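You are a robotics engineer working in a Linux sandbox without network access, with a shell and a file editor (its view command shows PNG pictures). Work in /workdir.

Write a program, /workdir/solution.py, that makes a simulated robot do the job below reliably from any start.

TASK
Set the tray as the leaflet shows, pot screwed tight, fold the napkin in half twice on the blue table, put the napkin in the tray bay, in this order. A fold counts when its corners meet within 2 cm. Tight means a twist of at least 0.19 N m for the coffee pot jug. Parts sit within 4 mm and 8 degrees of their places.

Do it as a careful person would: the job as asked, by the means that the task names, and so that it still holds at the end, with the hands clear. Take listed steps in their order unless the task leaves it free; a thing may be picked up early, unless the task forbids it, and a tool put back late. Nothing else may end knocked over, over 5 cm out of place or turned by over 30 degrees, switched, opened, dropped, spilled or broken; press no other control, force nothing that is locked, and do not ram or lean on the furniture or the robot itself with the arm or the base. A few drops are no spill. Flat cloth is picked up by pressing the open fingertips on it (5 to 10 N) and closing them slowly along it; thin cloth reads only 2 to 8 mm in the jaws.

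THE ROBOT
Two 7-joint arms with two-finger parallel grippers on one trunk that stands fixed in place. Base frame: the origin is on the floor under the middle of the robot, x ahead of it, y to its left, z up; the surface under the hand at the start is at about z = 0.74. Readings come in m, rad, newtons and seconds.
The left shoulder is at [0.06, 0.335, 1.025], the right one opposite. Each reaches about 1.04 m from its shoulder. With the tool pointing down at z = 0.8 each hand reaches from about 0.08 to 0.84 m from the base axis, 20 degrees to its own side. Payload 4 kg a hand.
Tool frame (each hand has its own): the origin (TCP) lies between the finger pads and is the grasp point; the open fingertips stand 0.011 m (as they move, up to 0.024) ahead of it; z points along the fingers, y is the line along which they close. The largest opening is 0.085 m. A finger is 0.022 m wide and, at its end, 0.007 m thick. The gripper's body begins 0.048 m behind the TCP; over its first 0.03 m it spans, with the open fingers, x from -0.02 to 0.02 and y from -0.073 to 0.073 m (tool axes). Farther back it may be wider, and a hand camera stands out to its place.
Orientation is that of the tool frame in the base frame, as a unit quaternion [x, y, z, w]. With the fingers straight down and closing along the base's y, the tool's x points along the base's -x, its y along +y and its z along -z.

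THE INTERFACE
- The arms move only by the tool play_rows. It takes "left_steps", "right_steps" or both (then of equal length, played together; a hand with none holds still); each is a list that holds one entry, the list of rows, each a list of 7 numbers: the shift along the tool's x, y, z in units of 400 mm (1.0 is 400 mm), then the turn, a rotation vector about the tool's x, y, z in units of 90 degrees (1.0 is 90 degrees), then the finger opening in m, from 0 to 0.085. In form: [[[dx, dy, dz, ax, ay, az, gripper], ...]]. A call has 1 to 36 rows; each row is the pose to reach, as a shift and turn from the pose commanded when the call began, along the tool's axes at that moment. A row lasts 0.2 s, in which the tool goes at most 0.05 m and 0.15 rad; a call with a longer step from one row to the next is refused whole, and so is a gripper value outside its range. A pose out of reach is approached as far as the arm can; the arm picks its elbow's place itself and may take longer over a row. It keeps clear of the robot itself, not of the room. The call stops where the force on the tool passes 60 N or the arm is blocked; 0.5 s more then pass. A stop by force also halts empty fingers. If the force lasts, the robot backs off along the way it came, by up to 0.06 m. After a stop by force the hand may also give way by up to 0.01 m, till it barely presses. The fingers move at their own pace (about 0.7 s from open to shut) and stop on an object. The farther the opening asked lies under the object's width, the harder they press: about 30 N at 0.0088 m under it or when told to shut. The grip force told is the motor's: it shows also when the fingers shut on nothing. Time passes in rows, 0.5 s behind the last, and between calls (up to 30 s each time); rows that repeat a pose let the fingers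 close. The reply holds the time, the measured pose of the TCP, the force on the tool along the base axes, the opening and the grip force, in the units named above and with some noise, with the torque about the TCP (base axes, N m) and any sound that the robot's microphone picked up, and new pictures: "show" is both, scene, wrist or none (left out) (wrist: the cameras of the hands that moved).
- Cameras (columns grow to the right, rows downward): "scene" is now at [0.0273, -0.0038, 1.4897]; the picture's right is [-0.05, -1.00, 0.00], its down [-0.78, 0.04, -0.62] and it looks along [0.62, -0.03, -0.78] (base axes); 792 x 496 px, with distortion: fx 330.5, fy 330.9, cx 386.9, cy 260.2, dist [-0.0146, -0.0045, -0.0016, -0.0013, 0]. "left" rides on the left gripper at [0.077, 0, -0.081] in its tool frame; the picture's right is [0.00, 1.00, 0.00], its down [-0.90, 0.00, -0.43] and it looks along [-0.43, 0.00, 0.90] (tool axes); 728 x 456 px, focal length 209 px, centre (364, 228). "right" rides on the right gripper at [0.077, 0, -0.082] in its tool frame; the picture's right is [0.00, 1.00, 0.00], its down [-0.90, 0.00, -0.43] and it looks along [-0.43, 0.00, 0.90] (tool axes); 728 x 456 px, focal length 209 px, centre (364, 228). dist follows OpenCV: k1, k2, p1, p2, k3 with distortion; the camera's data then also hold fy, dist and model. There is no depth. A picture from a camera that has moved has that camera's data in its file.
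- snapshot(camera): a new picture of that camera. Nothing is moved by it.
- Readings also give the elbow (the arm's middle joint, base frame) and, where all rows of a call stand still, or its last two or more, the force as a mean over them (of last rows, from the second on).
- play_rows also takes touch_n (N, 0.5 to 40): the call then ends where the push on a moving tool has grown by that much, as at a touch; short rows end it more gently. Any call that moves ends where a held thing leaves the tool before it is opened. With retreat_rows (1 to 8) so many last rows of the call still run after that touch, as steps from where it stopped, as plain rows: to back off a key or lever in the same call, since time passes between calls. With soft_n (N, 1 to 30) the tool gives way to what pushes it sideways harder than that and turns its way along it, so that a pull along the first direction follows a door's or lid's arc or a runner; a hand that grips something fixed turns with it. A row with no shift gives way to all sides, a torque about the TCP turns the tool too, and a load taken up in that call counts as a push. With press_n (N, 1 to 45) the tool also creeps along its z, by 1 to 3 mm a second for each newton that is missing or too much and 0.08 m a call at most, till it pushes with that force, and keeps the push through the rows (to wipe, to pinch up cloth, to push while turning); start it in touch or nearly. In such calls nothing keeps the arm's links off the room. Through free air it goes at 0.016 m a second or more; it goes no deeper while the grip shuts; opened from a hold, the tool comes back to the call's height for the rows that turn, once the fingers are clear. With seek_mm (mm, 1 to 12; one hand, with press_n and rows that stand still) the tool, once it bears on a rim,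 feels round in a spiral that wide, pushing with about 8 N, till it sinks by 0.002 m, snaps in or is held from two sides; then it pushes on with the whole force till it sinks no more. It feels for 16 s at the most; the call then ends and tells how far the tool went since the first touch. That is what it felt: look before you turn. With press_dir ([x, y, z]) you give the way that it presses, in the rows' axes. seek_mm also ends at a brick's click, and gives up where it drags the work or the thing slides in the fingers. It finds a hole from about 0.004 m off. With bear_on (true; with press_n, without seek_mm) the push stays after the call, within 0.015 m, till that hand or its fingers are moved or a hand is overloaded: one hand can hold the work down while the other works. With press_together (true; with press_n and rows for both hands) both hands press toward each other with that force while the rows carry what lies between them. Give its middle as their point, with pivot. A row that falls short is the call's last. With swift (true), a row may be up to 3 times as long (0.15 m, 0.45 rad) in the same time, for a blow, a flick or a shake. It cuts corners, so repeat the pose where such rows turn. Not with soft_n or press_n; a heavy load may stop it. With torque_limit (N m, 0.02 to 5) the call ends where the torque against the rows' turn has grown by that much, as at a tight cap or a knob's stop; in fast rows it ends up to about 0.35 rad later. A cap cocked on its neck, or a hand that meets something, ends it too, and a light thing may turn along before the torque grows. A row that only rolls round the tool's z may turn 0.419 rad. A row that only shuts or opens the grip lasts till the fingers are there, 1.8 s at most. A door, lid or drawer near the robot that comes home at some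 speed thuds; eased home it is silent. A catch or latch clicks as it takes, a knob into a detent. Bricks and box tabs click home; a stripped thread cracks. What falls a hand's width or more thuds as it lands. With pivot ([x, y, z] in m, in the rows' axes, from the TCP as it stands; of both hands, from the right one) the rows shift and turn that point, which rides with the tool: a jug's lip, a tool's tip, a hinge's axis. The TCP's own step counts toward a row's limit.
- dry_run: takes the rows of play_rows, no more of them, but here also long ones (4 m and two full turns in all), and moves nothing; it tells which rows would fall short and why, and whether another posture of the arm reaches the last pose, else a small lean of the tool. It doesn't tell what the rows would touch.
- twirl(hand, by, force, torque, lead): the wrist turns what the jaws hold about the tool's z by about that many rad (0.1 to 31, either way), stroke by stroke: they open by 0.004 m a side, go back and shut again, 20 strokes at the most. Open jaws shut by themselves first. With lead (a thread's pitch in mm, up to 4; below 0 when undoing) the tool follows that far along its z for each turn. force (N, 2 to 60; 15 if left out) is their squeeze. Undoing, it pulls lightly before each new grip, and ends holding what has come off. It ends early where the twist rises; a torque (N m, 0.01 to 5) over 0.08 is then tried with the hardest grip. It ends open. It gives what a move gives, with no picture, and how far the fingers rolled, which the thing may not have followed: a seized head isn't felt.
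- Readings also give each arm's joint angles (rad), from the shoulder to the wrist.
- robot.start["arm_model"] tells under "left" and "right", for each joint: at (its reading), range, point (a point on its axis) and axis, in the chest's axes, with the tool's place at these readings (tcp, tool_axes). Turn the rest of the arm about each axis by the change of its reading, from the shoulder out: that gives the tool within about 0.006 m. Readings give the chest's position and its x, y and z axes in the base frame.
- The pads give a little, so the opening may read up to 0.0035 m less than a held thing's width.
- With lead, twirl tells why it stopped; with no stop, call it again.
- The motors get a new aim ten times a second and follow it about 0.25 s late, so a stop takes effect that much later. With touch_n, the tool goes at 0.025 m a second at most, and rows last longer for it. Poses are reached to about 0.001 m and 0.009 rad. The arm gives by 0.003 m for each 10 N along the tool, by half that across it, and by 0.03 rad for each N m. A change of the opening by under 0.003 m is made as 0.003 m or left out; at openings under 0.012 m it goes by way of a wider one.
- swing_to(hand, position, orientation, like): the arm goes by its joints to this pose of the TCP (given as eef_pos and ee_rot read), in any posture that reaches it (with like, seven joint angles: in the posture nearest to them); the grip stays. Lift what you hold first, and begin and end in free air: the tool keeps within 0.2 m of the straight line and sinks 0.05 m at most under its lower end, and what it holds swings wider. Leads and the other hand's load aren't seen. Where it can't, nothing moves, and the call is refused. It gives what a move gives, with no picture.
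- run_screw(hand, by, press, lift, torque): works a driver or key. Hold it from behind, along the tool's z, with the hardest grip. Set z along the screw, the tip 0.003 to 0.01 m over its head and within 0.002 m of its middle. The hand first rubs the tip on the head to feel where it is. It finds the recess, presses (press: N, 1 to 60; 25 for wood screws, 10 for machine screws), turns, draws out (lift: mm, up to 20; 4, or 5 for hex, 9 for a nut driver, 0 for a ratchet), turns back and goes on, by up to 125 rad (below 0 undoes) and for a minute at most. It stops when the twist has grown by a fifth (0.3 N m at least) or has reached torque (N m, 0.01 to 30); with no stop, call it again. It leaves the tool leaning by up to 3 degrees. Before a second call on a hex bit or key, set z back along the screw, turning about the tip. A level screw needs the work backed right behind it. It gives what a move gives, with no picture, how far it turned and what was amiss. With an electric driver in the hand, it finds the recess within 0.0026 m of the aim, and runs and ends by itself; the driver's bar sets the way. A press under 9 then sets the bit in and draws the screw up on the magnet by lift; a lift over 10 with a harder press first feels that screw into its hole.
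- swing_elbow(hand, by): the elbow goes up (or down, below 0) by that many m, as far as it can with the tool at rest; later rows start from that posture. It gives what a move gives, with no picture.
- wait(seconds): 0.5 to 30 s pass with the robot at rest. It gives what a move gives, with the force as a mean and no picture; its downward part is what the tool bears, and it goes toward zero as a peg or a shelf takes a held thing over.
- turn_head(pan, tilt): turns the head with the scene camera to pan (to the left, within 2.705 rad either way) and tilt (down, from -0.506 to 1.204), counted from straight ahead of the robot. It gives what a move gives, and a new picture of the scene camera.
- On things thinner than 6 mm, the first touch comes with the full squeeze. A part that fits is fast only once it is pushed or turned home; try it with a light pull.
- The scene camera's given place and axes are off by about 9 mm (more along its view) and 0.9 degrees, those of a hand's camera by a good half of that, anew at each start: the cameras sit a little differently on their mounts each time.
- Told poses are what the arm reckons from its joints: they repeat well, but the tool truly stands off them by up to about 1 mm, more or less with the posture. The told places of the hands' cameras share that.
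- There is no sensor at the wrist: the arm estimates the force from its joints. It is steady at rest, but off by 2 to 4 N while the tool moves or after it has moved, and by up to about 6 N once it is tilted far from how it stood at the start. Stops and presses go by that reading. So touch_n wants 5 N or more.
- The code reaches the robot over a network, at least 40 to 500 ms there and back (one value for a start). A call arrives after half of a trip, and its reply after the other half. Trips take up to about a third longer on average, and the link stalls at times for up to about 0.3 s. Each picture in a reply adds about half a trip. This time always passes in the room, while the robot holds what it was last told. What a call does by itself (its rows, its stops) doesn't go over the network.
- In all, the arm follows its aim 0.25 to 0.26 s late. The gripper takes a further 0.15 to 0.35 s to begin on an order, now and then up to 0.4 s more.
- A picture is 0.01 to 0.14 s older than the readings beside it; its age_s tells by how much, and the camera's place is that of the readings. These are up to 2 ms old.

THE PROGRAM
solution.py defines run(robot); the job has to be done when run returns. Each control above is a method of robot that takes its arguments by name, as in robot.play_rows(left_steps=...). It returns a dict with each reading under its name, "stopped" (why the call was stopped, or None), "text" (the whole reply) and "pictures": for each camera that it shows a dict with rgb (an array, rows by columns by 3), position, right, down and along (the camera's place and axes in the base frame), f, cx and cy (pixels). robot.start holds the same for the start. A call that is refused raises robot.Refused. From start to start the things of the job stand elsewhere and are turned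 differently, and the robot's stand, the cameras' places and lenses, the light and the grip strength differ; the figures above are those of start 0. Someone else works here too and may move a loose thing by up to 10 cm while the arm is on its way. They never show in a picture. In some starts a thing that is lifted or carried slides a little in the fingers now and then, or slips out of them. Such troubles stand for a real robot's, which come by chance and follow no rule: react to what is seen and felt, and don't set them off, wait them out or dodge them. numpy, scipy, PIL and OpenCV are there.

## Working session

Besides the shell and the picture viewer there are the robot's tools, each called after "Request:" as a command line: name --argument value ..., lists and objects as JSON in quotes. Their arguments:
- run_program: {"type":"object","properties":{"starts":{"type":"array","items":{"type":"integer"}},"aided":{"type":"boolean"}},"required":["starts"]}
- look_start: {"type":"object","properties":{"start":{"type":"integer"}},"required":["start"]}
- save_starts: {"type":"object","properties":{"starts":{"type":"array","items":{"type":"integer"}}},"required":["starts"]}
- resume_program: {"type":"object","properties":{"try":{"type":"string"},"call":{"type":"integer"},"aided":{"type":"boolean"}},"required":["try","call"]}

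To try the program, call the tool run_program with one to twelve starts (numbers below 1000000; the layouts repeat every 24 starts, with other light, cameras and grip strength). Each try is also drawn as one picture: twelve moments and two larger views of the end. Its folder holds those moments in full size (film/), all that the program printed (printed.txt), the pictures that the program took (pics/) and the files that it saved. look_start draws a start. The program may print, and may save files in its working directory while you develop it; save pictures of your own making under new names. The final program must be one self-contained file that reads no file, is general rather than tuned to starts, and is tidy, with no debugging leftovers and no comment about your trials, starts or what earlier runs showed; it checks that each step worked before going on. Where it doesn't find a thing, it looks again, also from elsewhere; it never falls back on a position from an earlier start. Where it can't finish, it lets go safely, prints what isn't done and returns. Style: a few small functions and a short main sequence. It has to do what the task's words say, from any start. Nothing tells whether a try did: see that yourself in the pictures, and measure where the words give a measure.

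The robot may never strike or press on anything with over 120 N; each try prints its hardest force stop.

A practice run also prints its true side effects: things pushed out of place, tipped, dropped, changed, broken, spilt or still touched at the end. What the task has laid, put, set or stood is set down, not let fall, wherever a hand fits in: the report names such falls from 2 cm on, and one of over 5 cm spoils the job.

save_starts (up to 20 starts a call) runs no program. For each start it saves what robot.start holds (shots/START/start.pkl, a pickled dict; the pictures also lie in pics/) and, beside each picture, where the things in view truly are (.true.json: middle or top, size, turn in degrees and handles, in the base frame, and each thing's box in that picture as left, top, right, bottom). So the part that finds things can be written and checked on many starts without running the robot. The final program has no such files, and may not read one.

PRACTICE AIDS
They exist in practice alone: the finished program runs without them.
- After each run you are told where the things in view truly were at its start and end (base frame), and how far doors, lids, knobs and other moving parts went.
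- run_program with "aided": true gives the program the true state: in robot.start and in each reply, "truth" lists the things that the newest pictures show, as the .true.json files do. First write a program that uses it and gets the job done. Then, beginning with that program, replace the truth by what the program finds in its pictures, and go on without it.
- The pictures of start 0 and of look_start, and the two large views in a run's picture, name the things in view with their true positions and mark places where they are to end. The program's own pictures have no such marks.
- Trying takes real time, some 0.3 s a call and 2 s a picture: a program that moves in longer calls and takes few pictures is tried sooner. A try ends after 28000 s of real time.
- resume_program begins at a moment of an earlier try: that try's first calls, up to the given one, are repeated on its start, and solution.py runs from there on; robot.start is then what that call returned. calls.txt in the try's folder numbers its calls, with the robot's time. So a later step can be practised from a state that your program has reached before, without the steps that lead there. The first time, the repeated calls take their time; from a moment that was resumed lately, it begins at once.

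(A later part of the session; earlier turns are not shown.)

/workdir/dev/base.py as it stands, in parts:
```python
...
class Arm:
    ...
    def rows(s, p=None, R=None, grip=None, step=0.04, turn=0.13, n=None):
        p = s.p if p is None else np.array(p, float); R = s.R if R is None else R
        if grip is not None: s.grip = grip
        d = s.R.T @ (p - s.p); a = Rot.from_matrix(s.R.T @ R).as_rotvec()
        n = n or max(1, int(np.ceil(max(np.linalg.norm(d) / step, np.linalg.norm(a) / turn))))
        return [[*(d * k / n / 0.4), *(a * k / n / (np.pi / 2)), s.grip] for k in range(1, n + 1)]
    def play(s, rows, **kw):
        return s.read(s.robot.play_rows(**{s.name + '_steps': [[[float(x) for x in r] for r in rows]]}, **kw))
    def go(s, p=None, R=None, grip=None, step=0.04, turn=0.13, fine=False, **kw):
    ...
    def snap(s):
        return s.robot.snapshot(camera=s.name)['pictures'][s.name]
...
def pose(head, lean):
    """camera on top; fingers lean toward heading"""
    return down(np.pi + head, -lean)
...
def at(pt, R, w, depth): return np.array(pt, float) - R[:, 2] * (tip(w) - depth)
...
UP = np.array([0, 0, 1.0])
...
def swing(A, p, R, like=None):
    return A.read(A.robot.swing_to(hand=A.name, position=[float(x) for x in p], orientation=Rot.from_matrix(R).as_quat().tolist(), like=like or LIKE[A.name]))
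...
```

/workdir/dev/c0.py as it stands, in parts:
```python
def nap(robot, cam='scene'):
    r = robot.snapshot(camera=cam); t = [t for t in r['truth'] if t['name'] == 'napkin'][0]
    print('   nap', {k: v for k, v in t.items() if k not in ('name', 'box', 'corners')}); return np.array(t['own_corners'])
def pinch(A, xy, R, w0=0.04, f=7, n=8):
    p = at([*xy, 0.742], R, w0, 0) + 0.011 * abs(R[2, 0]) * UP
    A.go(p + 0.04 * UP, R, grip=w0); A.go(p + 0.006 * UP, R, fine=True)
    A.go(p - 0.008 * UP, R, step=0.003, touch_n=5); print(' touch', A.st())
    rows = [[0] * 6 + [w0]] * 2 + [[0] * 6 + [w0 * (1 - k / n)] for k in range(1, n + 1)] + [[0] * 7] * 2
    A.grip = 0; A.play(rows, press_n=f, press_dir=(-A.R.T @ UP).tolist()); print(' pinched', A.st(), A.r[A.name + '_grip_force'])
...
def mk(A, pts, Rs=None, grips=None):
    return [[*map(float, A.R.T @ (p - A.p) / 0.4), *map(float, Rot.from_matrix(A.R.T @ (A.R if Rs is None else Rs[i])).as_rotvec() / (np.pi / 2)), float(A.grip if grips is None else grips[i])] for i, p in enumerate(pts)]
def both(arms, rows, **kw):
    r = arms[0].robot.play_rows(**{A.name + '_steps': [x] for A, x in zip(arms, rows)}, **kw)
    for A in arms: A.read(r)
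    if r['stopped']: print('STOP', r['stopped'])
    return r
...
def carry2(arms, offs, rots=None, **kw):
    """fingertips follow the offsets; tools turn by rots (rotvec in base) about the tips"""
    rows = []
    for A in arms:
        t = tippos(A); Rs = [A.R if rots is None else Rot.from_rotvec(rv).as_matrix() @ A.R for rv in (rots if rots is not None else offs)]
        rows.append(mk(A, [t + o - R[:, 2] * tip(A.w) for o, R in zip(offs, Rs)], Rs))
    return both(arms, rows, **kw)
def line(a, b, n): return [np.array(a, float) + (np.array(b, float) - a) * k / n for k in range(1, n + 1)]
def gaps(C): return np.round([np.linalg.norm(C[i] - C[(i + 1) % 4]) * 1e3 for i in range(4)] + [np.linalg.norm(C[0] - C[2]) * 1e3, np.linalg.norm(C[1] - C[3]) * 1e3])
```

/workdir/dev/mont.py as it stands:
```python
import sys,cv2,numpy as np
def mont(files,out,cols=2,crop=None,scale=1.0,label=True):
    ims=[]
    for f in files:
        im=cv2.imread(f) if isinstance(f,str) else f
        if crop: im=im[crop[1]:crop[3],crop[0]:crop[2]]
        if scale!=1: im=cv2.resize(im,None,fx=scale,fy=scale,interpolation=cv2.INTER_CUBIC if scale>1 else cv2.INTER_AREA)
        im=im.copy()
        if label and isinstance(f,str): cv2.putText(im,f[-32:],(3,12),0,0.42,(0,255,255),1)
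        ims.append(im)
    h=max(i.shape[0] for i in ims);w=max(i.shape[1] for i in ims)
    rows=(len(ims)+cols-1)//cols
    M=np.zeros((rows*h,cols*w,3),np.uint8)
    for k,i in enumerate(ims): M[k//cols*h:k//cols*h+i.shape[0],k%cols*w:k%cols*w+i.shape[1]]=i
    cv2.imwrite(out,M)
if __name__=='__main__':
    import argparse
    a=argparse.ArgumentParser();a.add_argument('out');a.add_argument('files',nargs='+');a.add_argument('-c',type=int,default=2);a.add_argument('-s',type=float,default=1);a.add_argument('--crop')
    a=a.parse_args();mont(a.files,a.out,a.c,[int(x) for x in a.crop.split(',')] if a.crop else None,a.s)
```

View /workdir/v/a.png

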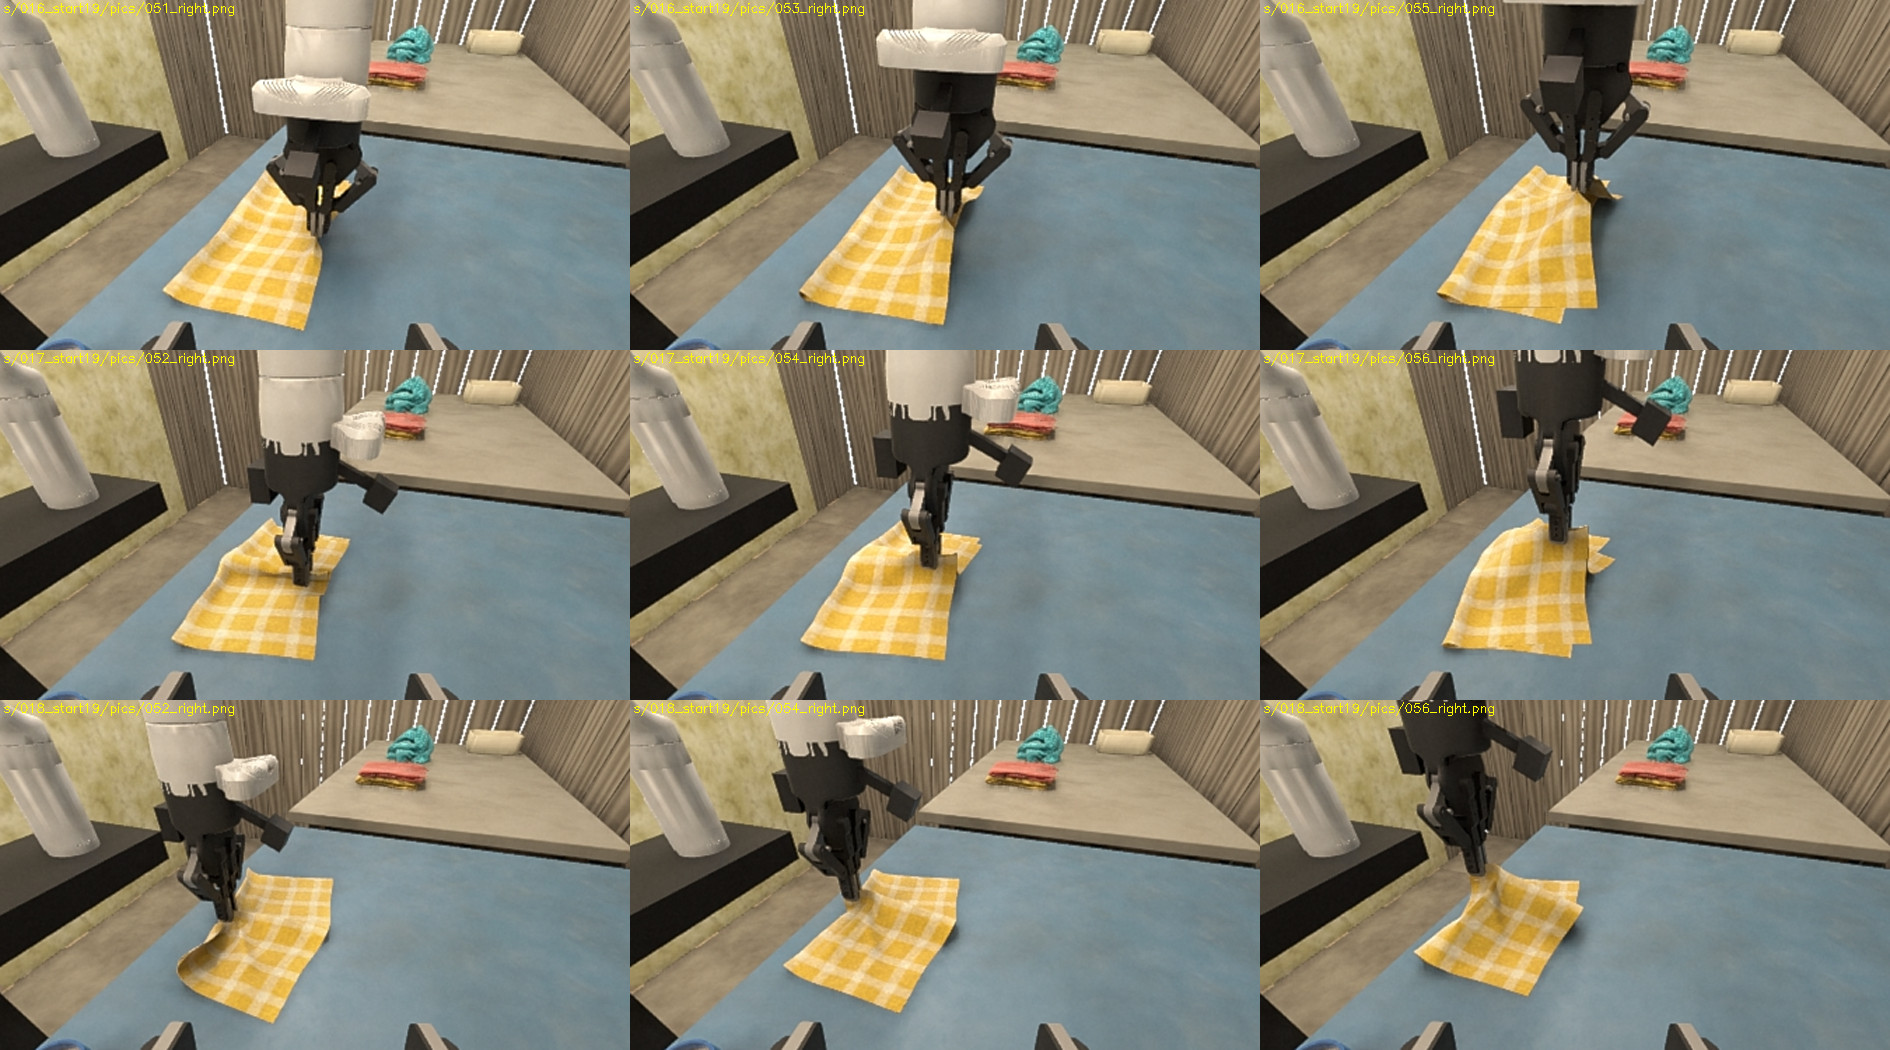

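```bash
cd /workdir
cat > dev/c4.py <<'EOF'
def run(robot):
    L, A = Arm(robot, 'left'), Arm(robot, 'right')
    A.go([0.70, -0.06, 0.90], pose(1.9, 1.3))
    C = nap(robot); a, b = (C[0] + C[3]) / 2, (C[1] + C[2]) / 2; e = a - b; e[2] = 0; e /= np.linalg.norm(e); n = np.array([e[1], -e[0], 0]); m = (a + b) / 2
    h = np.arctan2(e[1], e[0]); along = pose(h - np.pi / 2, 0)
    q = m - 0.133 * n
    L.go(np.r_[q[:2], 0.88], along)
    pinch(L, q[:2], along, 0.045, 9, 10); nap(robot, 'right')
    carry2([L], line([0, 0, 0], 0.13 * UP + 0.05 * n + 0.02 * e, 10)); print(L.w); nap(robot, 'right')
    carry2([L], line([0, 0, 0], 0.10 * UP + 0.05 * n + 0.04 * e, 8)); print(L.w); nap(robot, 'right'); nap(robot)
    carry2([L], line([0, 0, 0], -0.05 * UP - 0.04 * e, 8)); print(L.w); nap(robot, 'right')
    carry2([L], line([0, 0, 0], -0.09 * UP - 0.09 * e, 10)); print(L.w); nap(robot, 'right')
    carry2([L], line([0, 0, 0], -0.08 * UP - 0.09 * e, 10)); print(L.w); nap(robot, 'right')
    L.play(L.rows(grip=0.03)); L.go(L.p + 0.12 * UP); C = nap(robot, 'right'); L.snap(); print('gaps', gaps(C))
EOF
cat dev/base.py dev/c0.py dev/c4.py > solution.py
```

```text
(no output)
```

Request:
resume_program --try "runs/015_start19" --call 32 --aided true

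```text
start 19: the program ran to its end; ended at 95 s after 24 calls; force stops 0; side effects: none; picture: runs/019_start19/film.png
truly, at the start (base frame, m): coffee pot boiler middle [0.836, -0.073, 0.772], turned -102.0 degrees; coffee funnel middle [0.496, -0.315, 0.779], turned -97.0 degrees; filter gasket middle [0.487, -0.384, 0.762], turned -97.0 degrees; coffee pot lid middle [0.714, -0.078, 0.757], turned -68.0 degrees; demitasse middle [0.477, -0.476, 0.762], turned 150.0 degrees; demitasse middle [0.616, -0.626, 0.762], turned 51.0 degrees; blue sugar bowl middle [0.471, -0.034, 0.758], turned -80.0 degrees; sugar bowl lid middle [0.579, -0.07, 0.755], turned -172.0 degrees; coffee pot jug middle [0.487, -0.141, 0.775], turned 89.0 degrees; napkin middle [0.606, 0.219, 0.74], its own corners [[0.447, 0.374, 0.741], [0.452, 0.071, 0.741], [0.755, 0.07, 0.741], [0.751, 0.372, 0.742]], 100% lying open; blue table top [0.765, -0.1, 0.74], turned -90.0 degrees; tray bay top [0.67, -0.432, 0.745], turned -90.0 degrees; funnel rest middle [0.491, -0.35, 0.759], turned -97.0 degrees; coffee tray middle [0.67, -0.35, 0.75], turned -90.0 degrees
truly, at the end (base frame, m): coffee pot boiler middle [0.836, -0.073, 0.772], turned -102.0 degrees; coffee funnel middle [0.496, -0.315, 0.779], turned -97.0 degrees; filter gasket middle [0.487, -0.384, 0.762], turned -97.0 degrees; coffee pot lid middle [0.714, -0.078, 0.757], turned -68.0 degrees; demitasse middle [0.477, -0.476, 0.762], turned 150.0 degrees; demitasse middle [0.616, -0.626, 0.762], turned 51.0 degrees; blue sugar bowl middle [0.471, -0.034, 0.758], turned -80.0 degrees; sugar bowl lid middle [0.579, -0.07, 0.755], turned -172.0 degrees; coffee pot jug middle [0.487, -0.141, 0.775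], turned 89.0 degrees; napkin middle [0.589, 0.142, 0.752], its own corners [[0.609, 0.256, 0.741], [0.565, 0.181, 0.743], [0.623, 0.202, 0.741], [0.66, 0.231, 0.744]], 28% lying open; blue table top [0.765, -0.1, 0.74], turned -90.0 degrees; tray bay top [0.67, -0.432, 0.745], turned -90.0 degrees; coffee tray leaflet middle [0.99, -0.187, 0.873], turned -90.0 degrees; coffee tray middle [0.67, -0.35, 0.75], turned -90.0 degrees; funnel rest middle [0.491, -0.35, 0.759], turned -97.0 degrees
   nap {'centre': [0.533, 0.221, 0.742], 'top_z': 0.755, 'own_corners': [[0.596, 0.381, 0.741], [0.614, 0.083, 0.741], [0.616, 0.076, 0.741], [0.596, 0.374, 0.742]], 'lies_open': 0.54}
 touch left p=[0.4733 0.2197 0.7634] F=[-1.5  1.5 -0.4] T=[-0.12 -0.14  0.08] w=0.0451 q=[-0.    0.75 -0.39  1.91  0.49  0.58 -0.77] stop=stopped in row 5 (left hand): the force on the tool changed by as much as was asked; the commanded pose now lies on the row's line, as far along as the tool got
 pinched left p=[0.4749 0.2186 0.7657] F=[1.4 0.2 9.8] T=[-0.1   0.15  0.03] w=0.0053 q=[ 0.    0.74 -0.38  1.91  0.49  0.58 -0.77] stop=None 5.3
   nap {'centre': [0.521, 0.224, 0.742], 'top_z': 0.761, 'own_corners': [[0.563, 0.386, 0.741], [0.598, 0.088, 0.741], [0.599, 0.081, 0.741], [0.564, 0.378, 0.743]], 'lies_open': 0.49}
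0.0017
   nap {'centre': [0.537, 0.249, 0.791], 'top_z': 0.88, 'own_corners': [[0.565, 0.349, 0.741], [0.57, 0.186, 0.741], [0.586, 0.185, 0.741], [0.57, 0.34, 0.742]], 'lies_open': 0.22}
0.0017
   nap {'centre': [0.583, 0.292, 0.885], 'top_z': 0.979, 'own_corners': [[0.606, 0.324, 0.781], [0.565, 0.284, 0.782], [0.608, 0.278, 0.801], [0.633, 0.33, 0.799]], 'lies_open': 0.15}
   nap {'centre': [0.582, 0.291, 0.885], 'top_z': 0.979, 'own_corners': [[0.605, 0.321, 0.78], [0.564, 0.283, 0.782], [0.605, 0.274, 0.801], [0.633, 0.326, 0.798]], 'lies_open': 0.14}
0.0017
   nap {'centre': [0.585, 0.254, 0.835], 'top_z': 0.929, 'own_corners': [[0.608, 0.292, 0.741], [0.575, 0.242, 0.741], [0.608, 0.238, 0.75], [0.63, 0.295, 0.749]], 'lies_open': 0.16}
0.0017
   nap {'centre': [0.581, 0.196, 0.769], 'top_z': 0.839, 'own_corners': [[0.607, 0.295, 0.741], [0.571, 0.239, 0.743], [0.621, 0.215, 0.744], [0.647, 0.286, 0.744]], 'lies_open': 0.23}
0.0017
   nap {'centre': [0.59, 0.136, 0.752], 'top_z': 0.781, 'own_corners': [[0.607, 0.248, 0.741], [0.563, 0.177, 0.742], [0.621, 0.199, 0.741], [0.659, 0.225, 0.744]], 'lies_open': 0.27}
   nap {'centre': [0.589, 0.142, 0.752], 'top_z': 0.776, 'own_corners': [[0.609, 0.256, 0.741], [0.565, 0.181, 0.743], [0.623, 0.202, 0.741], [0.66, 0.231, 0.744]], 'lies_open': 0.28}
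gaps [ 87.  62.  47.  57.  56. 107.]
```

```bash
cd /workdir; python3 dev/mont.py v/a.png $(ls runs/019_start19/pics/*right.png | grep -v 000_) $(ls runs/019_start19/pics/*left.png | tail -1) $(ls runs/019_start19/pics/*scene.png | tail -1) -c 3 --crop 150,20,600,300 -s 1.3
```

```text
(no output)
```

View /workdir/v/a.png

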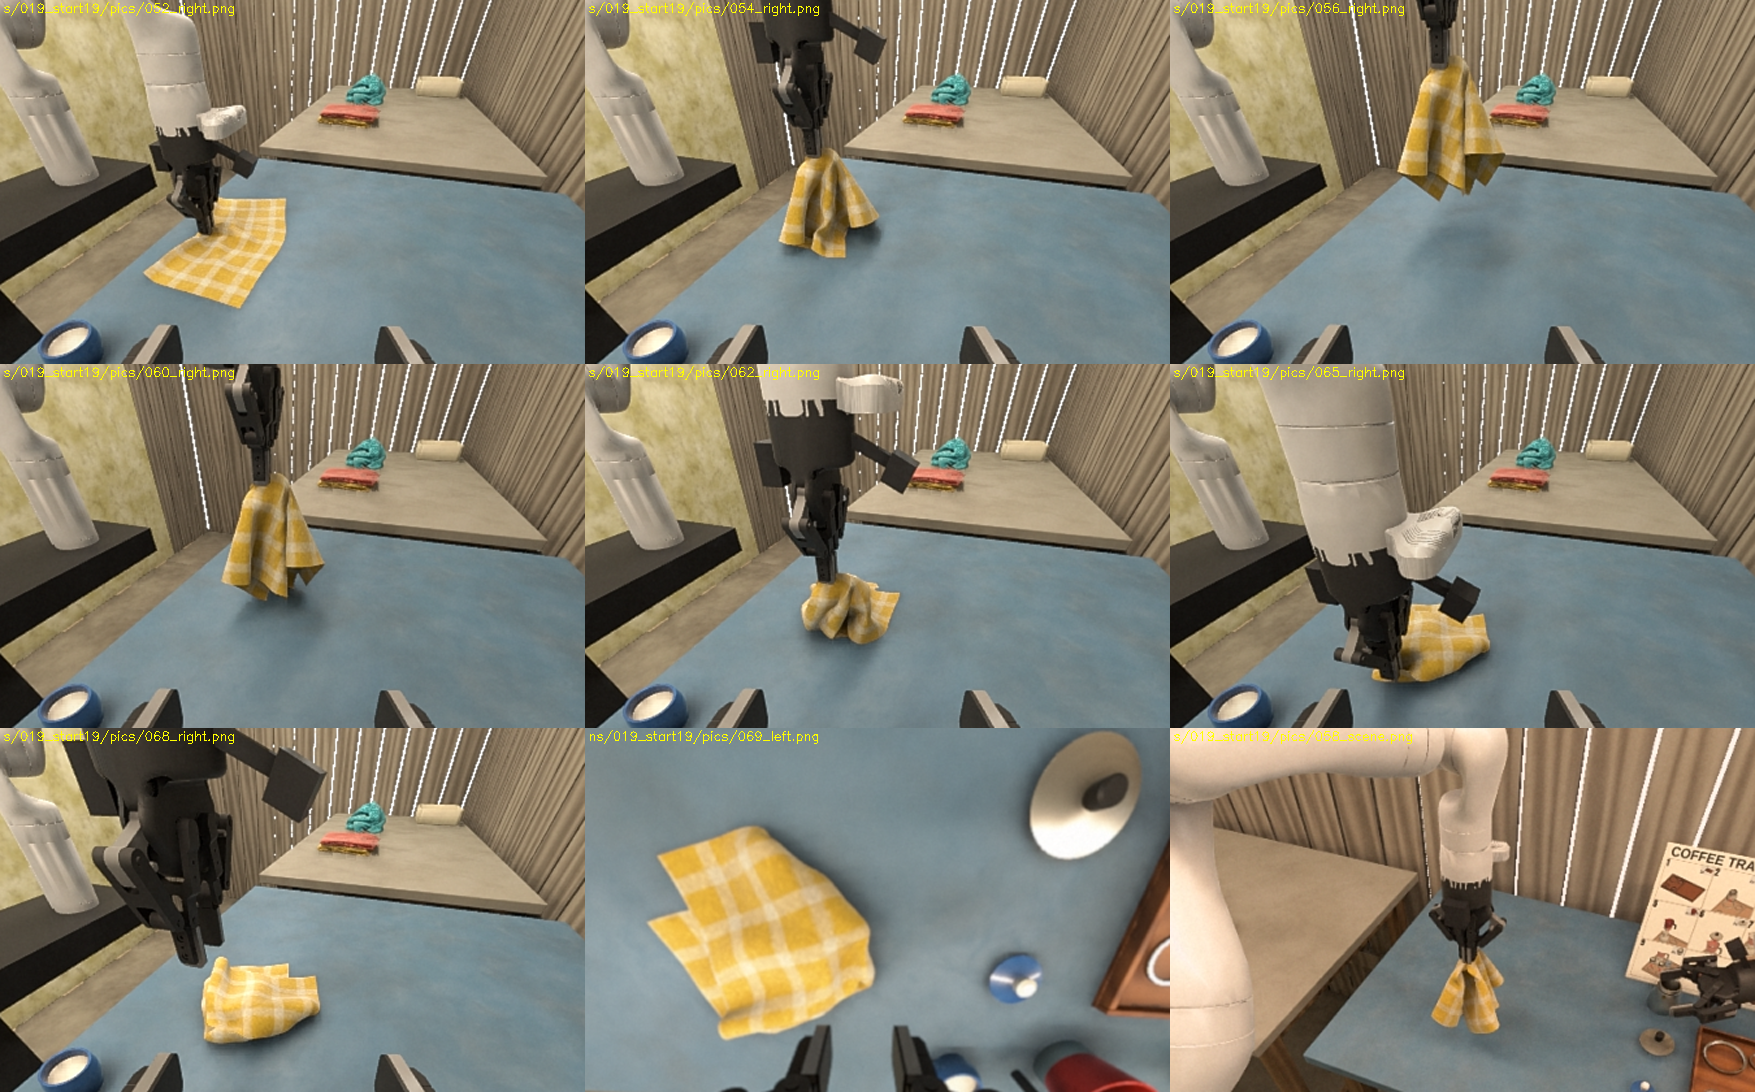

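```bash
cd /workdir
cat >> dev/c0.py <<'EOF'
def tnap(robot, cam='scene'):
    r = robot.snapshot(camera=cam); t = [t for t in r['truth'] if t['name'] == 'napkin'][0]
    return np.array(t['own_corners']), t
def pinch2(arms, pts, Rs, w0=0.045, f=8, n=10, z=0.742):
    ps = [at([*xy[:2], z], R, w0, 0) + 0.011 * abs(R[2, 0]) * UP for xy, R in zip(pts, Rs)]
    for A, p, R in zip(arms, ps, Rs): A.go(p + 0.04 * UP, R, grip=w0)
    for A in arms: A.grip = w0
    both(arms, [mk(A, line(A.p, p + 0.004 * UP, 3), [R] * 3) for A, p, R in zip(arms, ps, Rs)])
    both(arms, [mk(A, line(A.p, p + 0.000 * UP, 2), [R] * 2) for A, p, R in zip(arms, ps, Rs)])
    rows = [[0] * 6 + [w0]] * 4 + [[0] * 6 + [w0 * (1 - k / n)] for k in range(1, n + 1)] + [[0] * 7] * 2
    for A in arms: A.grip = 0
    both(arms, [rows] * len(arms), press_n=f)
    return ' '.join(f"w={A.w*1e3:.1f} Fz={A.F[2]:.0f} z={A.p[2]:.4f}" for A in arms)
def laydown(arms, m, top=0.165):
    carry2(arms, line([0, 0, 0], top * UP - 0.03 * m, 12))
    offs = line([0, 0, 0], (0.135 - top) * UP + 0.02 * m, 5); offs += line(offs[-1], offs[-1] - 0.07 * UP + 0.08 * m, 9); offs += line(offs[-1], offs[-1] - 0.06 * UP + 0.065 * m, 9)
    carry2(arms, offs)
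def release(arms, w=0.03, up=0.12):
    for X in arms: X.grip = w
    both(arms, [mk(X, [X.p]) for X in arms]); carry2(arms, line([0, 0, 0], up * UP, 5))
def fold1(robot, L, A):
    C = np.array([t for t in robot.start['truth'] if t['name'] == 'napkin'][0]['own_corners'])
    C = C[np.argsort(C[:, 1])]; a, b = C[2:].mean(0), C[:2].mean(0); e = a - b; e[2] = 0; e /= np.linalg.norm(e); n = np.array([e[1], -e[0], 0])
    h = np.arctan2(e[1], e[0])
    swing(A, [b[0], b[1] - 0.03, 0.9], pose(h, 0.2), like=[-0.3, 0.8, -1, 1.5, 0.8, 1, 0.8]); swing(L, [a[0], a[1], 0.9], pose(h - np.pi, 0), like=[-0.3, 0.8, -1, 1.5, 0.8, 1, 0.8])
    robot.turn_head(pan=0.4, tilt=0.9)
    s = pinch2([L, A], [a - 0.016 * e, b + 0.016 * e], [pose(h - np.pi, 0), pose(h, 0.15)])
    laydown([L, A], -n); release([L, A]); C, t = tnap(robot); print('fold1', s, 'gaps', gaps(C), t['top_z'])
    return C
EOF
cat > dev/c5.py <<'EOF'
def run(robot):
    L, A = Arm(robot, 'left'), Arm(robot, 'right')
    g = np.random.default_rng(int(robot.start['pictures']['scene']['f'] * 1000))
    w0, f, k = float(g.choice([0.065, 0.085, 0.085])), float(g.choice([6, 10, 15, 22])), int(g.choice([12, 20, 28]))
    C = fold1(robot, L, A)
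    A.go([0.70, -0.06, 0.90], pose(1.9, 1.3))
    a, b = (C[0] + C[3]) / 2, (C[1] + C[2]) / 2; e = a - b; e[2] = 0; e /= np.linalg.norm(e); n = np.array([e[1], -e[0], 0]); m = (a + b) / 2
    along = pose(np.arctan2(e[1], e[0]) - np.pi / 2, 0)
    q = m - 0.075 * n
    L.go(np.r_[q[:2], 0.88], along)
    s = pinch2([L], [q], [along], w0, f, k, z=0.743); D, t = tnap(robot, 'right')
    print('P', w0, f, k, s, 'moved', np.round((D - C) @ e * 1e3))
    carry2([L], line([0, 0, 0], 0.165 * UP + 0.05 * e, 12)); D, t = tnap(robot, 'right'); print('hang', L.w, np.round(D[:, 2], 3))
    offs = line([0, 0, 0], -0.03 * UP - 0.02 * e, 5); offs += line(offs[-1], offs[-1] - 0.07 * UP - 0.08 * e, 9); offs += line(offs[-1], offs[-1] - 0.055 * UP - 0.065 * e, 9)
    carry2([L], offs); release([L]); C, t = tnap(robot, 'left'); print('fold2', gaps(C), t['top_z'])
EOF
cat dev/base.py dev/c0.py dev/c5.py > solution.py
```

```text
(no output)
```

Request:
run_program --starts '[43,67,91,115,139,163,187,211]' --aided true

```text
start 43: the program ran to its end; ended at 76 s after 26 calls; force stops 0; side effects: none; picture: runs/020_start43/film.png
truly, at the start (base frame, m): coffee pot boiler middle [0.836, -0.073, 0.772], turned -102.0 degrees; coffee funnel middle [0.496, -0.315, 0.779], turned -97.0 degrees; filter gasket middle [0.487, -0.384, 0.762], turned -97.0 degrees; coffee pot lid middle [0.714, -0.078, 0.757], turned -68.0 degrees; demitasse middle [0.477, -0.476, 0.762], turned 150.0 degrees; demitasse middle [0.616, -0.626, 0.762], turned 51.0 degrees; blue sugar bowl middle [0.471, -0.034, 0.758], turned -80.0 degrees; sugar bowl lid middle [0.579, -0.07, 0.755], turned -172.0 degrees; coffee pot jug middle [0.487, -0.141, 0.775], turned 89.0 degrees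; napkin middle [0.606, 0.219, 0.74], its own corners [[0.447, 0.374, 0.741], [0.452, 0.071, 0.741], [0.755, 0.07, 0.741], [0.751, 0.372, 0.742]], 100% lying open; blue table top [0.765, -0.1, 0.74], turned -90.0 degrees; tray bay top [0.67, -0.432, 0.745], turned -90.0 degrees; funnel rest middle [0.491, -0.35, 0.759], turned -97.0 degrees; coffee tray middle [0.67, -0.35, 0.75], turned -90.0 degrees
truly, at the end (base frame, m): coffee pot boiler middle [0.836, -0.073, 0.772], turned -102.0 degrees; coffee funnel middle [0.496, -0.315, 0.779], turned -97.0 degrees; filter gasket middle [0.487, -0.384, 0.762], turned -97.0 degrees; coffee pot lid middle [0.714, -0.078, 0.757], turned -68.0 degrees; demitasse middle [0.477, -0.476, 0.762], turned 150.0 degrees; demitasse middle [0.616, -0.626, 0.762], turned 51.0 degrees; blue sugar bowl middle [0.471, -0.034, 0.758], turned -80.0 degrees; sugar bowl lid middle [0.579, -0.07, 0.755], turned -172.0 degrees; coffee pot jug middle [0.487, -0.141, 0.775], turned 89.0 degrees; napkin middle [0.516, 0.175, 0.754], its own corners [[0.503, 0.297, 0.741], [0.535, 0.223, 0.741], [0.585, 0.213, 0.741], [0.595, 0.232, 0.76]], 25% lying open; blue table top [0.765, -0.1, 0.74], turned -90.0 degrees; tray bay top [0.67, -0.432, 0.745], turned -90.0 degrees; coffee tray leaflet middle [0.99, -0.187, 0.873], turned -90.0 degrees; coffee tray middle [0.67, -0.35, 0.75], turned -90.0 degrees; funnel rest middle [0.491, -0.35, 0.759], turned -97.0 degrees
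fold1 w=2.0 Fz=8 z=0.7653 w=4.1 Fz=8 z=0.7660 gaps [301.  15. 299.  32. 316. 284.] 0.764
P 0.085 10.0 20 w=9.2 Fz=10 z=0.7657 moved [-31.  33.  39. -32.]
hang 0.0092 [0.741 0.741 0.78  0.781]
fold2 [ 81.  51.  29. 114. 117.  64.] 0.786

start 67: the program ran to its end; ended at 72 s after 26 calls; force stops 0; side effects: none; picture: runs/020_start67/film.png
truly, at the start (base frame, m): coffee pot boiler middle [0.836, -0.073, 0.772], turned -102.0 degrees; coffee funnel middle [0.496, -0.315, 0.779], turned -97.0 degrees; filter gasket middle [0.487, -0.384, 0.762], turned -97.0 degrees; coffee pot lid middle [0.714, -0.078, 0.757], turned -68.0 degrees; demitasse middle [0.477, -0.476, 0.762], turned 150.0 degrees; demitasse middle [0.616, -0.626, 0.762], turned 51.0 degrees; blue sugar bowl middle [0.471, -0.034, 0.758], turned -80.0 degrees; sugar bowl lid middle [0.579, -0.07, 0.755], turned -172.0 degrees; coffee pot jug middle [0.487, -0.141, 0.775], turned 89.0 degrees; napkin middle [0.606, 0.219, 0.74], its own corners [[0.447, 0.374, 0.741], [0.452, 0.071, 0.741], [0.755, 0.07, 0.741], [0.751, 0.372, 0.742]], 100% lying open; blue table top [0.765, -0.1, 0.74], turned -90.0 degrees; tray bay top [0.67, -0.432, 0.745], turned -90.0 degrees; funnel rest middle [0.491, -0.35, 0.759], turned -97.0 degrees; coffee tray middle [0.67, -0.35, 0.75], turned -90.0 degrees
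truly, at the end (base frame, m): coffee pot boiler middle [0.836, -0.073, 0.772], turned -102.0 degrees; coffee funnel middle [0.496, -0.315, 0.779], turned -97.0 degrees; filter gasket middle [0.487, -0.384, 0.762], turned -97.0 degrees; coffee pot lid middle [0.714, -0.078, 0.757], turned -68.0 degrees; demitasse middle [0.477, -0.476, 0.762], turned 150.0 degrees; demitasse middle [0.616, -0.626, 0.762], turned 51.0 degrees; blue sugar bowl middle [0.471, -0.034, 0.758], turned -80.0 degrees; sugar bowl lid middle [0.579, -0.07, 0.755], turned -172.0 degrees; coffee pot jug middle [0.487, -0.141, 0.775], turned 89.0 degrees; napkin middle [0.539, 0.186, 0.751], its own corners [[0.495, 0.333, 0.741], [0.556, 0.139, 0.741], [0.618, 0.229, 0.741], [0.596, 0.239, 0.759]], 29% lying open; blue table top [0.765, -0.1, 0.74], turned -90.0 degrees; tray bay top [0.67, -0.432, 0.745], turned -90.0 degrees; coffee tray leaflet middle [0.99, -0.187, 0.873], turned -90.0 degrees; coffee tray middle [0.67, -0.35, 0.75], turned -90.0 degrees; funnel rest middle [0.491, -0.35, 0.759], turned -97.0 degrees
fold1 w=2.0 Fz=7 z=0.7654 w=4.0 Fz=8 z=0.7673 gaps [299.   5. 299.   6. 304. 294.] 0.756
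P 0.065 22.0 12 w=10.4 Fz=22 z=0.7654 moved [-21.  15.  20. -27.]
hang 0.01 [0.741 0.741 0.761 0.758]
fold2 [203. 109.  30. 139. 161. 109.] 0.783

start 91: the program ran to its end; ended at 108 s after 26 calls; force stops 1, the hardest at 70 N; side effects: none; picture: runs/020_start91/film.png
truly, at the start (base frame, m): coffee pot boiler middle [0.836, -0.073, 0.772], turned -102.0 degrees; coffee funnel middle [0.496, -0.315, 0.779], turned -97.0 degrees; filter gasket middle [0.487, -0.384, 0.762], turned -97.0 degrees; coffee pot lid middle [0.714, -0.078, 0.757], turned -68.0 degrees; demitasse middle [0.477, -0.476, 0.762], turned 150.0 degrees; demitasse middle [0.617, -0.626, 0.762], turned 51.0 degrees; blue sugar bowl middle [0.471, -0.034, 0.758], turned -80.0 degrees; sugar bowl lid middle [0.579, -0.07, 0.755], turned -172.0 degrees; coffee pot jug middle [0.487, -0.141, 0.775], turned 89.0 degrees; napkin middle [0.606, 0.219, 0.74], its own corners [[0.447, 0.374, 0.741], [0.452, 0.072, 0.741], [0.755, 0.07, 0.741], [0.751, 0.372, 0.742]], 100% lying open; blue table top [0.765, -0.1, 0.74], turned -90.0 degrees; tray bay top [0.67, -0.432, 0.745], turned -90.0 degrees; funnel rest middle [0.491, -0.35, 0.759], turned -97.0 degrees; coffee tray middle [0.67, -0.35, 0.75], turned -90.0 degrees
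truly, at the end (base frame, m): coffee pot boiler middle [0.836, -0.073, 0.772], turned -102.0 degrees; coffee funnel middle [0.496, -0.315, 0.779], turned -97.0 degrees; filter gasket middle [0.487, -0.384, 0.762], turned -97.0 degrees; coffee pot lid middle [0.714, -0.078, 0.757], turned -68.0 degrees; demitasse middle [0.477, -0.476, 0.762], turned 150.0 degrees; demitasse middle [0.617, -0.626, 0.762], turned 51.0 degrees; blue sugar bowl middle [0.471, -0.034, 0.758], turned -80.0 degrees; sugar bowl lid middle [0.579, -0.07, 0.755], turned -172.0 degrees; coffee pot jug middle [0.487, -0.141, 0.775], turned 89.0 degrees; napkin middle [0.548, 0.211, 0.745], its own corners [[0.616, 0.333, 0.741], [0.624, 0.102, 0.741], [0.625, 0.097, 0.741], [0.614, 0.328, 0.743]], 41% lying open; blue table top [0.765, -0.1, 0.74], turned -90.0 degrees; tray bay top [0.67, -0.432, 0.745], turned -90.0 degrees; coffee tray leaflet middle [0.99, -0.187, 0.873], turned -90.0 degrees; coffee tray middle [0.67, -0.35, 0.75], turned -90.0 degrees; funnel rest middle [0.491, -0.35, 0.759], turned -97.0 degrees
fold1 w=1.9 Fz=8 z=0.7652 w=1.9 Fz=7 z=0.7663 gaps [299.   6. 299.   7. 305. 293.] 0.756
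P 0.085 22.0 12 w=88.0 Fz=23 z=0.7256 moved [-38.  33.  34. -38.]
STOP stopped in row 4 (left hand): the held thing left the tool; the commanded pose is now the measured one
hang 0.008 [0.741 0.741 0.741 0.743]
STOP stopped in row 7 (left hand): the force on the tool passed its limit at 70 N (the readings are from after the stop); the commanded pose is now the measured one
fold2 [231.   5. 231.   6. 236. 226.] 0.787

start 115: the program ran to its end; ended at 79 s after 26 calls; force stops 0; side effects: none; picture: runs/020_start115/film.png
truly, at the start (base frame, m): coffee pot boiler middle [0.836, -0.073, 0.772], turned -102.0 degrees; coffee funnel middle [0.496, -0.315, 0.779], turned -97.0 degrees; filter gasket middle [0.487, -0.384, 0.762], turned -97.0 degrees; coffee pot lid middle [0.714, -0.078, 0.757], turned -68.0 degrees; demitasse middle [0.477, -0.476, 0.762], turned 150.0 degrees; demitasse middle [0.617, -0.626, 0.762], turned 51.0 degrees; blue sugar bowl middle [0.471, -0.034, 0.758], turned -80.0 degrees; sugar bowl lid middle [0.579, -0.07, 0.755], turned -172.0 degrees; coffee pot jug middle [0.487, -0.141, 0.775], turned 89.0 degrees; napkin middle [0.606, 0.219, 0.74], its own corners [[0.447, 0.374, 0.741], [0.452, 0.072, 0.741], [0.755, 0.07, 0.741], [0.751, 0.372, 0.742]], 100% lying open; blue table top [0.765, -0.1, 0.74], turned -90.0 degrees; tray bay top [0.67, -0.432, 0.745], turned -90.0 degrees; funnel rest middle [0.491, -0.35, 0.759], turned -97.0 degrees; coffee tray middle [0.67, -0.35, 0.75], turned -90.0 degrees
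truly, at the end (base frame, m): coffee pot boiler middle [0.836, -0.073, 0.772], turned -102.0 degrees; coffee funnel middle [0.496, -0.315, 0.779], turned -97.0 degrees; filter gasket middle [0.487, -0.384, 0.762], turned -97.0 degrees; coffee pot lid middle [0.714, -0.078, 0.757], turned -68.0 degrees; demitasse middle [0.477, -0.476, 0.762], turned 150.0 degrees; blue sugar bowl middle [0.471, -0.034, 0.758], turned -80.0 degrees; sugar bowl lid middle [0.579, -0.07, 0.755], turned -172.0 degrees; coffee pot jug middle [0.487, -0.141, 0.775], turned 89.0 degrees; napkin middle [0.534, 0.182, 0.752], its own corners [[0.527, 0.332, 0.741], [0.55, 0.174, 0.741], [0.612, 0.223, 0.741], [0.599, 0.232, 0.745]], 29% lying open; blue table top [0.765, -0.1, 0.74], turned -90.0 degrees; tray bay top [0.67, -0.432, 0.745], turned -90.0 degrees; coffee tray leaflet middle [0.99, -0.187, 0.873], turned -90.0 degrees; coffee tray middle [0.67, -0.35, 0.75], turned -90.0 degrees; funnel rest middle [0.491, -0.35, 0.759], turned -97.0 degrees
fold1 w=2.0 Fz=7 z=0.7654 w=2.7 Fz=8 z=0.7673 gaps [301.   5. 300.   7. 306. 295.] 0.756
P 0.085 6.0 20 w=10.8 Fz=6 z=0.7660 moved [-33.  33.  37. -35.]
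hang 0.0104 [0.741 0.741 0.786 0.782]
fold2 [160.  79.  16. 123. 138.  76.] 0.78

start 139: the program ran to its end; ended at 83 s after 26 calls; force stops 0; side effects: none; picture: runs/020_start139/film.png
truly, at the start (base frame, m): coffee pot boiler middle [0.836, -0.073, 0.772], turned -102.0 degrees; coffee funnel middle [0.496, -0.315, 0.779], turned -97.0 degrees; filter gasket middle [0.487, -0.384, 0.762], turned -97.0 degrees; coffee pot lid middle [0.714, -0.078, 0.757], turned -68.0 degrees; demitasse middle [0.477, -0.476, 0.762], turned 150.0 degrees; demitasse middle [0.617, -0.626, 0.762], turned 51.0 degrees; blue sugar bowl middle [0.471, -0.034, 0.758], turned -80.0 degrees; sugar bowl lid middle [0.579, -0.07, 0.755], turned -172.0 degrees; coffee pot jug middle [0.487, -0.141, 0.775], turned 89.0 degrees; napkin middle [0.606, 0.219, 0.74], its own corners [[0.447, 0.374, 0.741], [0.452, 0.072, 0.741], [0.755, 0.07, 0.741], [0.751, 0.372, 0.742]], 100% lying open; blue table top [0.765, -0.1, 0.74], turned -90.0 degrees; tray bay top [0.67, -0.432, 0.745], turned -90.0 degrees; funnel rest middle [0.491, -0.35, 0.759], turned -97.0 degrees; coffee tray middle [0.67, -0.35, 0.75], turned -90.0 degrees
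truly, at the end (base frame, m): coffee pot boiler middle [0.836, -0.073, 0.772], turned -102.0 degrees; coffee funnel middle [0.496, -0.315, 0.779], turned -97.0 degrees; filter gasket middle [0.487, -0.384, 0.762], turned -97.0 degrees; coffee pot lid middle [0.714, -0.078, 0.757], turned -68.0 degrees; demitasse middle [0.617, -0.626, 0.762], turned 51.0 degrees; blue sugar bowl middle [0.471, -0.034, 0.758], turned -80.0 degrees; sugar bowl lid middle [0.579, -0.07, 0.755], turned -172.0 degrees; coffee pot jug middle [0.487, -0.141, 0.775], turned 89.0 degrees; napkin middle [0.542, 0.16, 0.747], its own corners [[0.603, 0.251, 0.741], [0.594, 0.243, 0.741], [0.624, 0.219, 0.741], [0.596, 0.239, 0.745]], 27% lying open; blue table top [0.765, -0.1, 0.74], turned -90.0 degrees; tray bay top [0.67, -0.432, 0.745], turned -90.0 degrees; coffee tray leaflet middle [0.99, -0.187, 0.873], turned -90.0 degrees; coffee tray middle [0.67, -0.35, 0.75], turned -90.0 degrees; funnel rest middle [0.491, -0.35, 0.759], turned -97.0 degrees
fold1 w=2.6 Fz=8 z=0.7654 w=1.9 Fz=8 z=0.7654 gaps [299.   5. 299.   6. 304. 294.] 0.755
P 0.065 10.0 20 w=8.0 Fz=10 z=0.7659 moved [-20.  17.  27. -24.]
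hang 0.0026 [0.756 0.76  0.782 0.773]
fold2 [12. 38. 35. 14. 38.  6.] 0.773

start 163: the program ran to its end; ended at 68 s after 26 calls; force stops 0; side effects: none; picture: runs/020_start163/film.png
truly, at the start (base frame, m): coffee pot boiler middle [0.836, -0.073, 0.772], turned -102.0 degrees; coffee funnel middle [0.496, -0.315, 0.779], turned -97.0 degrees; filter gasket middle [0.487, -0.384, 0.762], turned -97.0 degrees; coffee pot lid middle [0.714, -0.078, 0.757], turned -68.0 degrees; demitasse middle [0.477, -0.476, 0.762], turned 150.0 degrees; demitasse middle [0.616, -0.626, 0.762], turned 51.0 degrees; blue sugar bowl middle [0.471, -0.034, 0.758], turned -80.0 degrees; sugar bowl lid middle [0.579, -0.07, 0.755], turned -172.0 degrees; coffee pot jug middle [0.487, -0.141, 0.775], turned 89.0 degrees; napkin middle [0.606, 0.219, 0.74], its own corners [[0.447, 0.374, 0.741], [0.452, 0.071, 0.741], [0.755, 0.07, 0.741], [0.751, 0.372, 0.742]], 100% lying open; blue table top [0.765, -0.1, 0.74], turned -90.0 degrees; tray bay top [0.67, -0.432, 0.745], turned -90.0 degrees; funnel rest middle [0.491, -0.35, 0.759], turned -97.0 degrees; coffee tray middle [0.67, -0.35, 0.75], turned -90.0 degrees
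truly, at the end (base frame, m): coffee pot boiler middle [0.836, -0.073, 0.772], turned -102.0 degrees; coffee funnel middle [0.496, -0.315, 0.779], turned -97.0 degrees; filter gasket middle [0.487, -0.384, 0.762], turned -97.0 degrees; coffee pot lid middle [0.714, -0.078, 0.757], turned -68.0 degrees; demitasse middle [0.477, -0.476, 0.762], turned 150.0 degrees; demitasse middle [0.616, -0.626, 0.762], turned 51.0 degrees; blue sugar bowl middle [0.471, -0.034, 0.758], turned -80.0 degrees; sugar bowl lid middle [0.579, -0.07, 0.755], turned -172.0 degrees; coffee pot jug middle [0.487, -0.141, 0.775], turned 89.0 degrees; napkin middle [0.541, 0.149, 0.746], its own corners [[0.601, 0.245, 0.741], [0.61, 0.18, 0.74], [0.615, 0.176, 0.741], [0.604, 0.234, 0.742]], 28% lying open; blue table top [0.765, -0.1, 0.74], turned -90.0 degrees; tray bay top [0.67, -0.432, 0.745], turned -90.0 degrees; coffee tray leaflet middle [0.99, -0.187, 0.873], turned -90.0 degrees; coffee tray middle [0.67, -0.35, 0.75], turned -90.0 degrees; funnel rest middle [0.491, -0.35, 0.759], turned -97.0 degrees
fold1 w=2.1 Fz=10 z=0.7657 w=2.1 Fz=8 z=0.7666 gaps [303.   6. 302.   5. 306. 299.] 0.756
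P 0.065 6.0 20 w=4.8 Fz=6 z=0.7659 moved [-24.  31.  34. -28.]
hang 0.0023 [0.761 0.793 0.789 0.776]
fold2 [66.  6. 59. 11. 70. 54.] 0.785

start 187: the program ran to its end; ended at 146 s after 26 calls; force stops 1, the hardest at 72 N; side effects: none; picture: runs/020_start187/film.png
truly, at the start (base frame, m): coffee pot boiler middle [0.836, -0.073, 0.772], turned -102.0 degrees; coffee funnel middle [0.496, -0.315, 0.779], turned -97.0 degrees; filter gasket middle [0.487, -0.384, 0.762], turned -97.0 degrees; coffee pot lid middle [0.714, -0.078, 0.757], turned -68.0 degrees; demitasse middle [0.477, -0.476, 0.762], turned 150.0 degrees; demitasse middle [0.616, -0.626, 0.762], turned 51.0 degrees; blue sugar bowl middle [0.471, -0.034, 0.758], turned -80.0 degrees; sugar bowl lid middle [0.579, -0.07, 0.755], turned -172.0 degrees; coffee pot jug middle [0.487, -0.141, 0.775], turned 89.0 degrees; napkin middle [0.606, 0.219, 0.74], its own corners [[0.447, 0.374, 0.741], [0.452, 0.071, 0.741], [0.755, 0.07, 0.741], [0.751, 0.372, 0.742]], 100% lying open; blue table top [0.765, -0.1, 0.74], turned -90.0 degrees; tray bay top [0.67, -0.432, 0.745], turned -90.0 degrees; funnel rest middle [0.491, -0.35, 0.759], turned -97.0 degrees; coffee tray middle [0.67, -0.35, 0.75], turned -90.0 degrees
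truly, at the end (base frame, m): coffee pot boiler middle [0.836, -0.073, 0.772], turned -102.0 degrees; coffee funnel middle [0.496, -0.315, 0.779], turned -97.0 degrees; filter gasket middle [0.487, -0.384, 0.762], turned -97.0 degrees; coffee pot lid middle [0.714, -0.078, 0.757], turned -68.0 degrees; demitasse middle [0.477, -0.476, 0.762], turned 150.0 degrees; demitasse middle [0.616, -0.626, 0.762], turned 51.0 degrees; blue sugar bowl middle [0.471, -0.034, 0.758], turned -80.0 degrees; sugar bowl lid middle [0.579, -0.07, 0.755], turned -172.0 degrees; coffee pot jug middle [0.487, -0.141, 0.775], turned 89.0 degrees; napkin middle [0.549, 0.216, 0.745], its own corners [[0.625, 0.344, 0.741], [0.613, 0.098, 0.741], [0.621, 0.103, 0.744], [0.625, 0.33, 0.743]], 40% lying open; blue table top [0.765, -0.1, 0.74], turned -90.0 degrees; tray bay top [0.67, -0.432, 0.745], turned -90.0 degrees; coffee tray leaflet middle [0.99, -0.187, 0.873], turned -90.0 degrees; coffee tray middle [0.67, -0.35, 0.75], turned -90.0 degrees; funnel rest middle [0.491, -0.35, 0.759], turned -97.0 degrees
fold1 w=2.1 Fz=7 z=0.7654 w=3.3 Fz=10 z=0.7659 gaps [301.   5. 300.   6. 305. 296.] 0.756
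P 0.085 22.0 20 w=74.4 Fz=23 z=0.7307 moved [-35.  32.  39. -42.]
STOP stopped in row 5 (left hand): the held thing left the tool; the commanded pose is now the measured one
hang 0.0081 [0.741 0.741 0.741 0.743]
STOP stopped in row 9 (left hand): the force on the tool passed its limit at 72 N (the readings are from after the stop); the commanded pose is now the measured one
fold2 [246.  10. 227.  14. 241. 232.] 0.779

start 211: the program ran to its end; ended at 71 s after 26 calls; force stops 0; side effects: none; picture: runs/020_start211/film.png
truly, at the start (base frame, m): coffee pot boiler middle [0.836, -0.073, 0.772], turned -102.0 degrees; coffee funnel middle [0.496, -0.315, 0.779], turned -97.0 degrees; filter gasket middle [0.487, -0.384, 0.762], turned -97.0 degrees; coffee pot lid middle [0.714, -0.078, 0.757], turned -68.0 degrees; demitasse middle [0.477, -0.476, 0.762], turned 150.0 degrees; demitasse middle [0.616, -0.626, 0.762], turned 51.0 degrees; blue sugar bowl middle [0.471, -0.034, 0.758], turned -80.0 degrees; sugar bowl lid middle [0.579, -0.07, 0.755], turned -172.0 degrees; coffee pot jug middle [0.487, -0.141, 0.775], turned 89.0 degrees; napkin middle [0.606, 0.219, 0.74], its own corners [[0.447, 0.374, 0.741], [0.452, 0.071, 0.741], [0.755, 0.07, 0.741], [0.751, 0.372, 0.742]], 100% lying open; blue table top [0.765, -0.1, 0.74], turned -90.0 degrees; tray bay top [0.67, -0.432, 0.745], turned -90.0 degrees; funnel rest middle [0.491, -0.35, 0.759], turned -97.0 degrees; coffee tray middle [0.67, -0.35, 0.75], turned -90.0 degrees
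truly, at the end (base frame, m): coffee pot boiler middle [0.836, -0.073, 0.772], turned -102.0 degrees; coffee funnel middle [0.496, -0.315, 0.779], turned -97.0 degrees; filter gasket middle [0.487, -0.384, 0.762], turned -97.0 degrees; coffee pot lid middle [0.714, -0.078, 0.757], turned -68.0 degrees; demitasse middle [0.477, -0.476, 0.762], turned 150.0 degrees; blue sugar bowl middle [0.471, -0.034, 0.758], turned -80.0 degrees; sugar bowl lid middle [0.579, -0.07, 0.755], turned -172.0 degrees; coffee pot jug middle [0.487, -0.141, 0.775], turned 89.0 degrees; napkin middle [0.521, 0.178, 0.752], its own corners [[0.494, 0.306, 0.741], [0.532, 0.225, 0.741], [0.594, 0.227, 0.741], [0.562, 0.23, 0.765]], 24% lying open; blue table top [0.765, -0.1, 0.74], turned -90.0 degrees; tray bay top [0.67, -0.432, 0.745], turned -90.0 degrees; coffee tray leaflet middle [0.99, -0.187, 0.873], turned -90.0 degrees; coffee tray middle [0.67, -0.35, 0.75], turned -90.0 degrees; funnel rest middle [0.491, -0.35, 0.759], turned -97.0 degrees
fold1 w=3.0 Fz=9 z=0.7657 w=1.9 Fz=8 z=0.7664 gaps [301.  14. 299.  26. 314. 287.] 0.764
P 0.085 15.0 28 w=9.9 Fz=13 z=0.7659 moved [-30.  32.  39. -31.]
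hang 0.0099 [0.741 0.741 0.777 0.779]
fold2 [ 89.  62.  40. 105. 127.  39.] 0.789
```

```bash
cd /workdir; F=""; for d in runs/020_*; do F="$F $(ls $d/pics/*right.png | tail -2) $(ls $d/pics/*left.png | tail -1)"; done; python3 dev/mont.py v/a.png $F -c 6 --crop 180,10,560,290 -s 0.84
```

```text
(no output)
```

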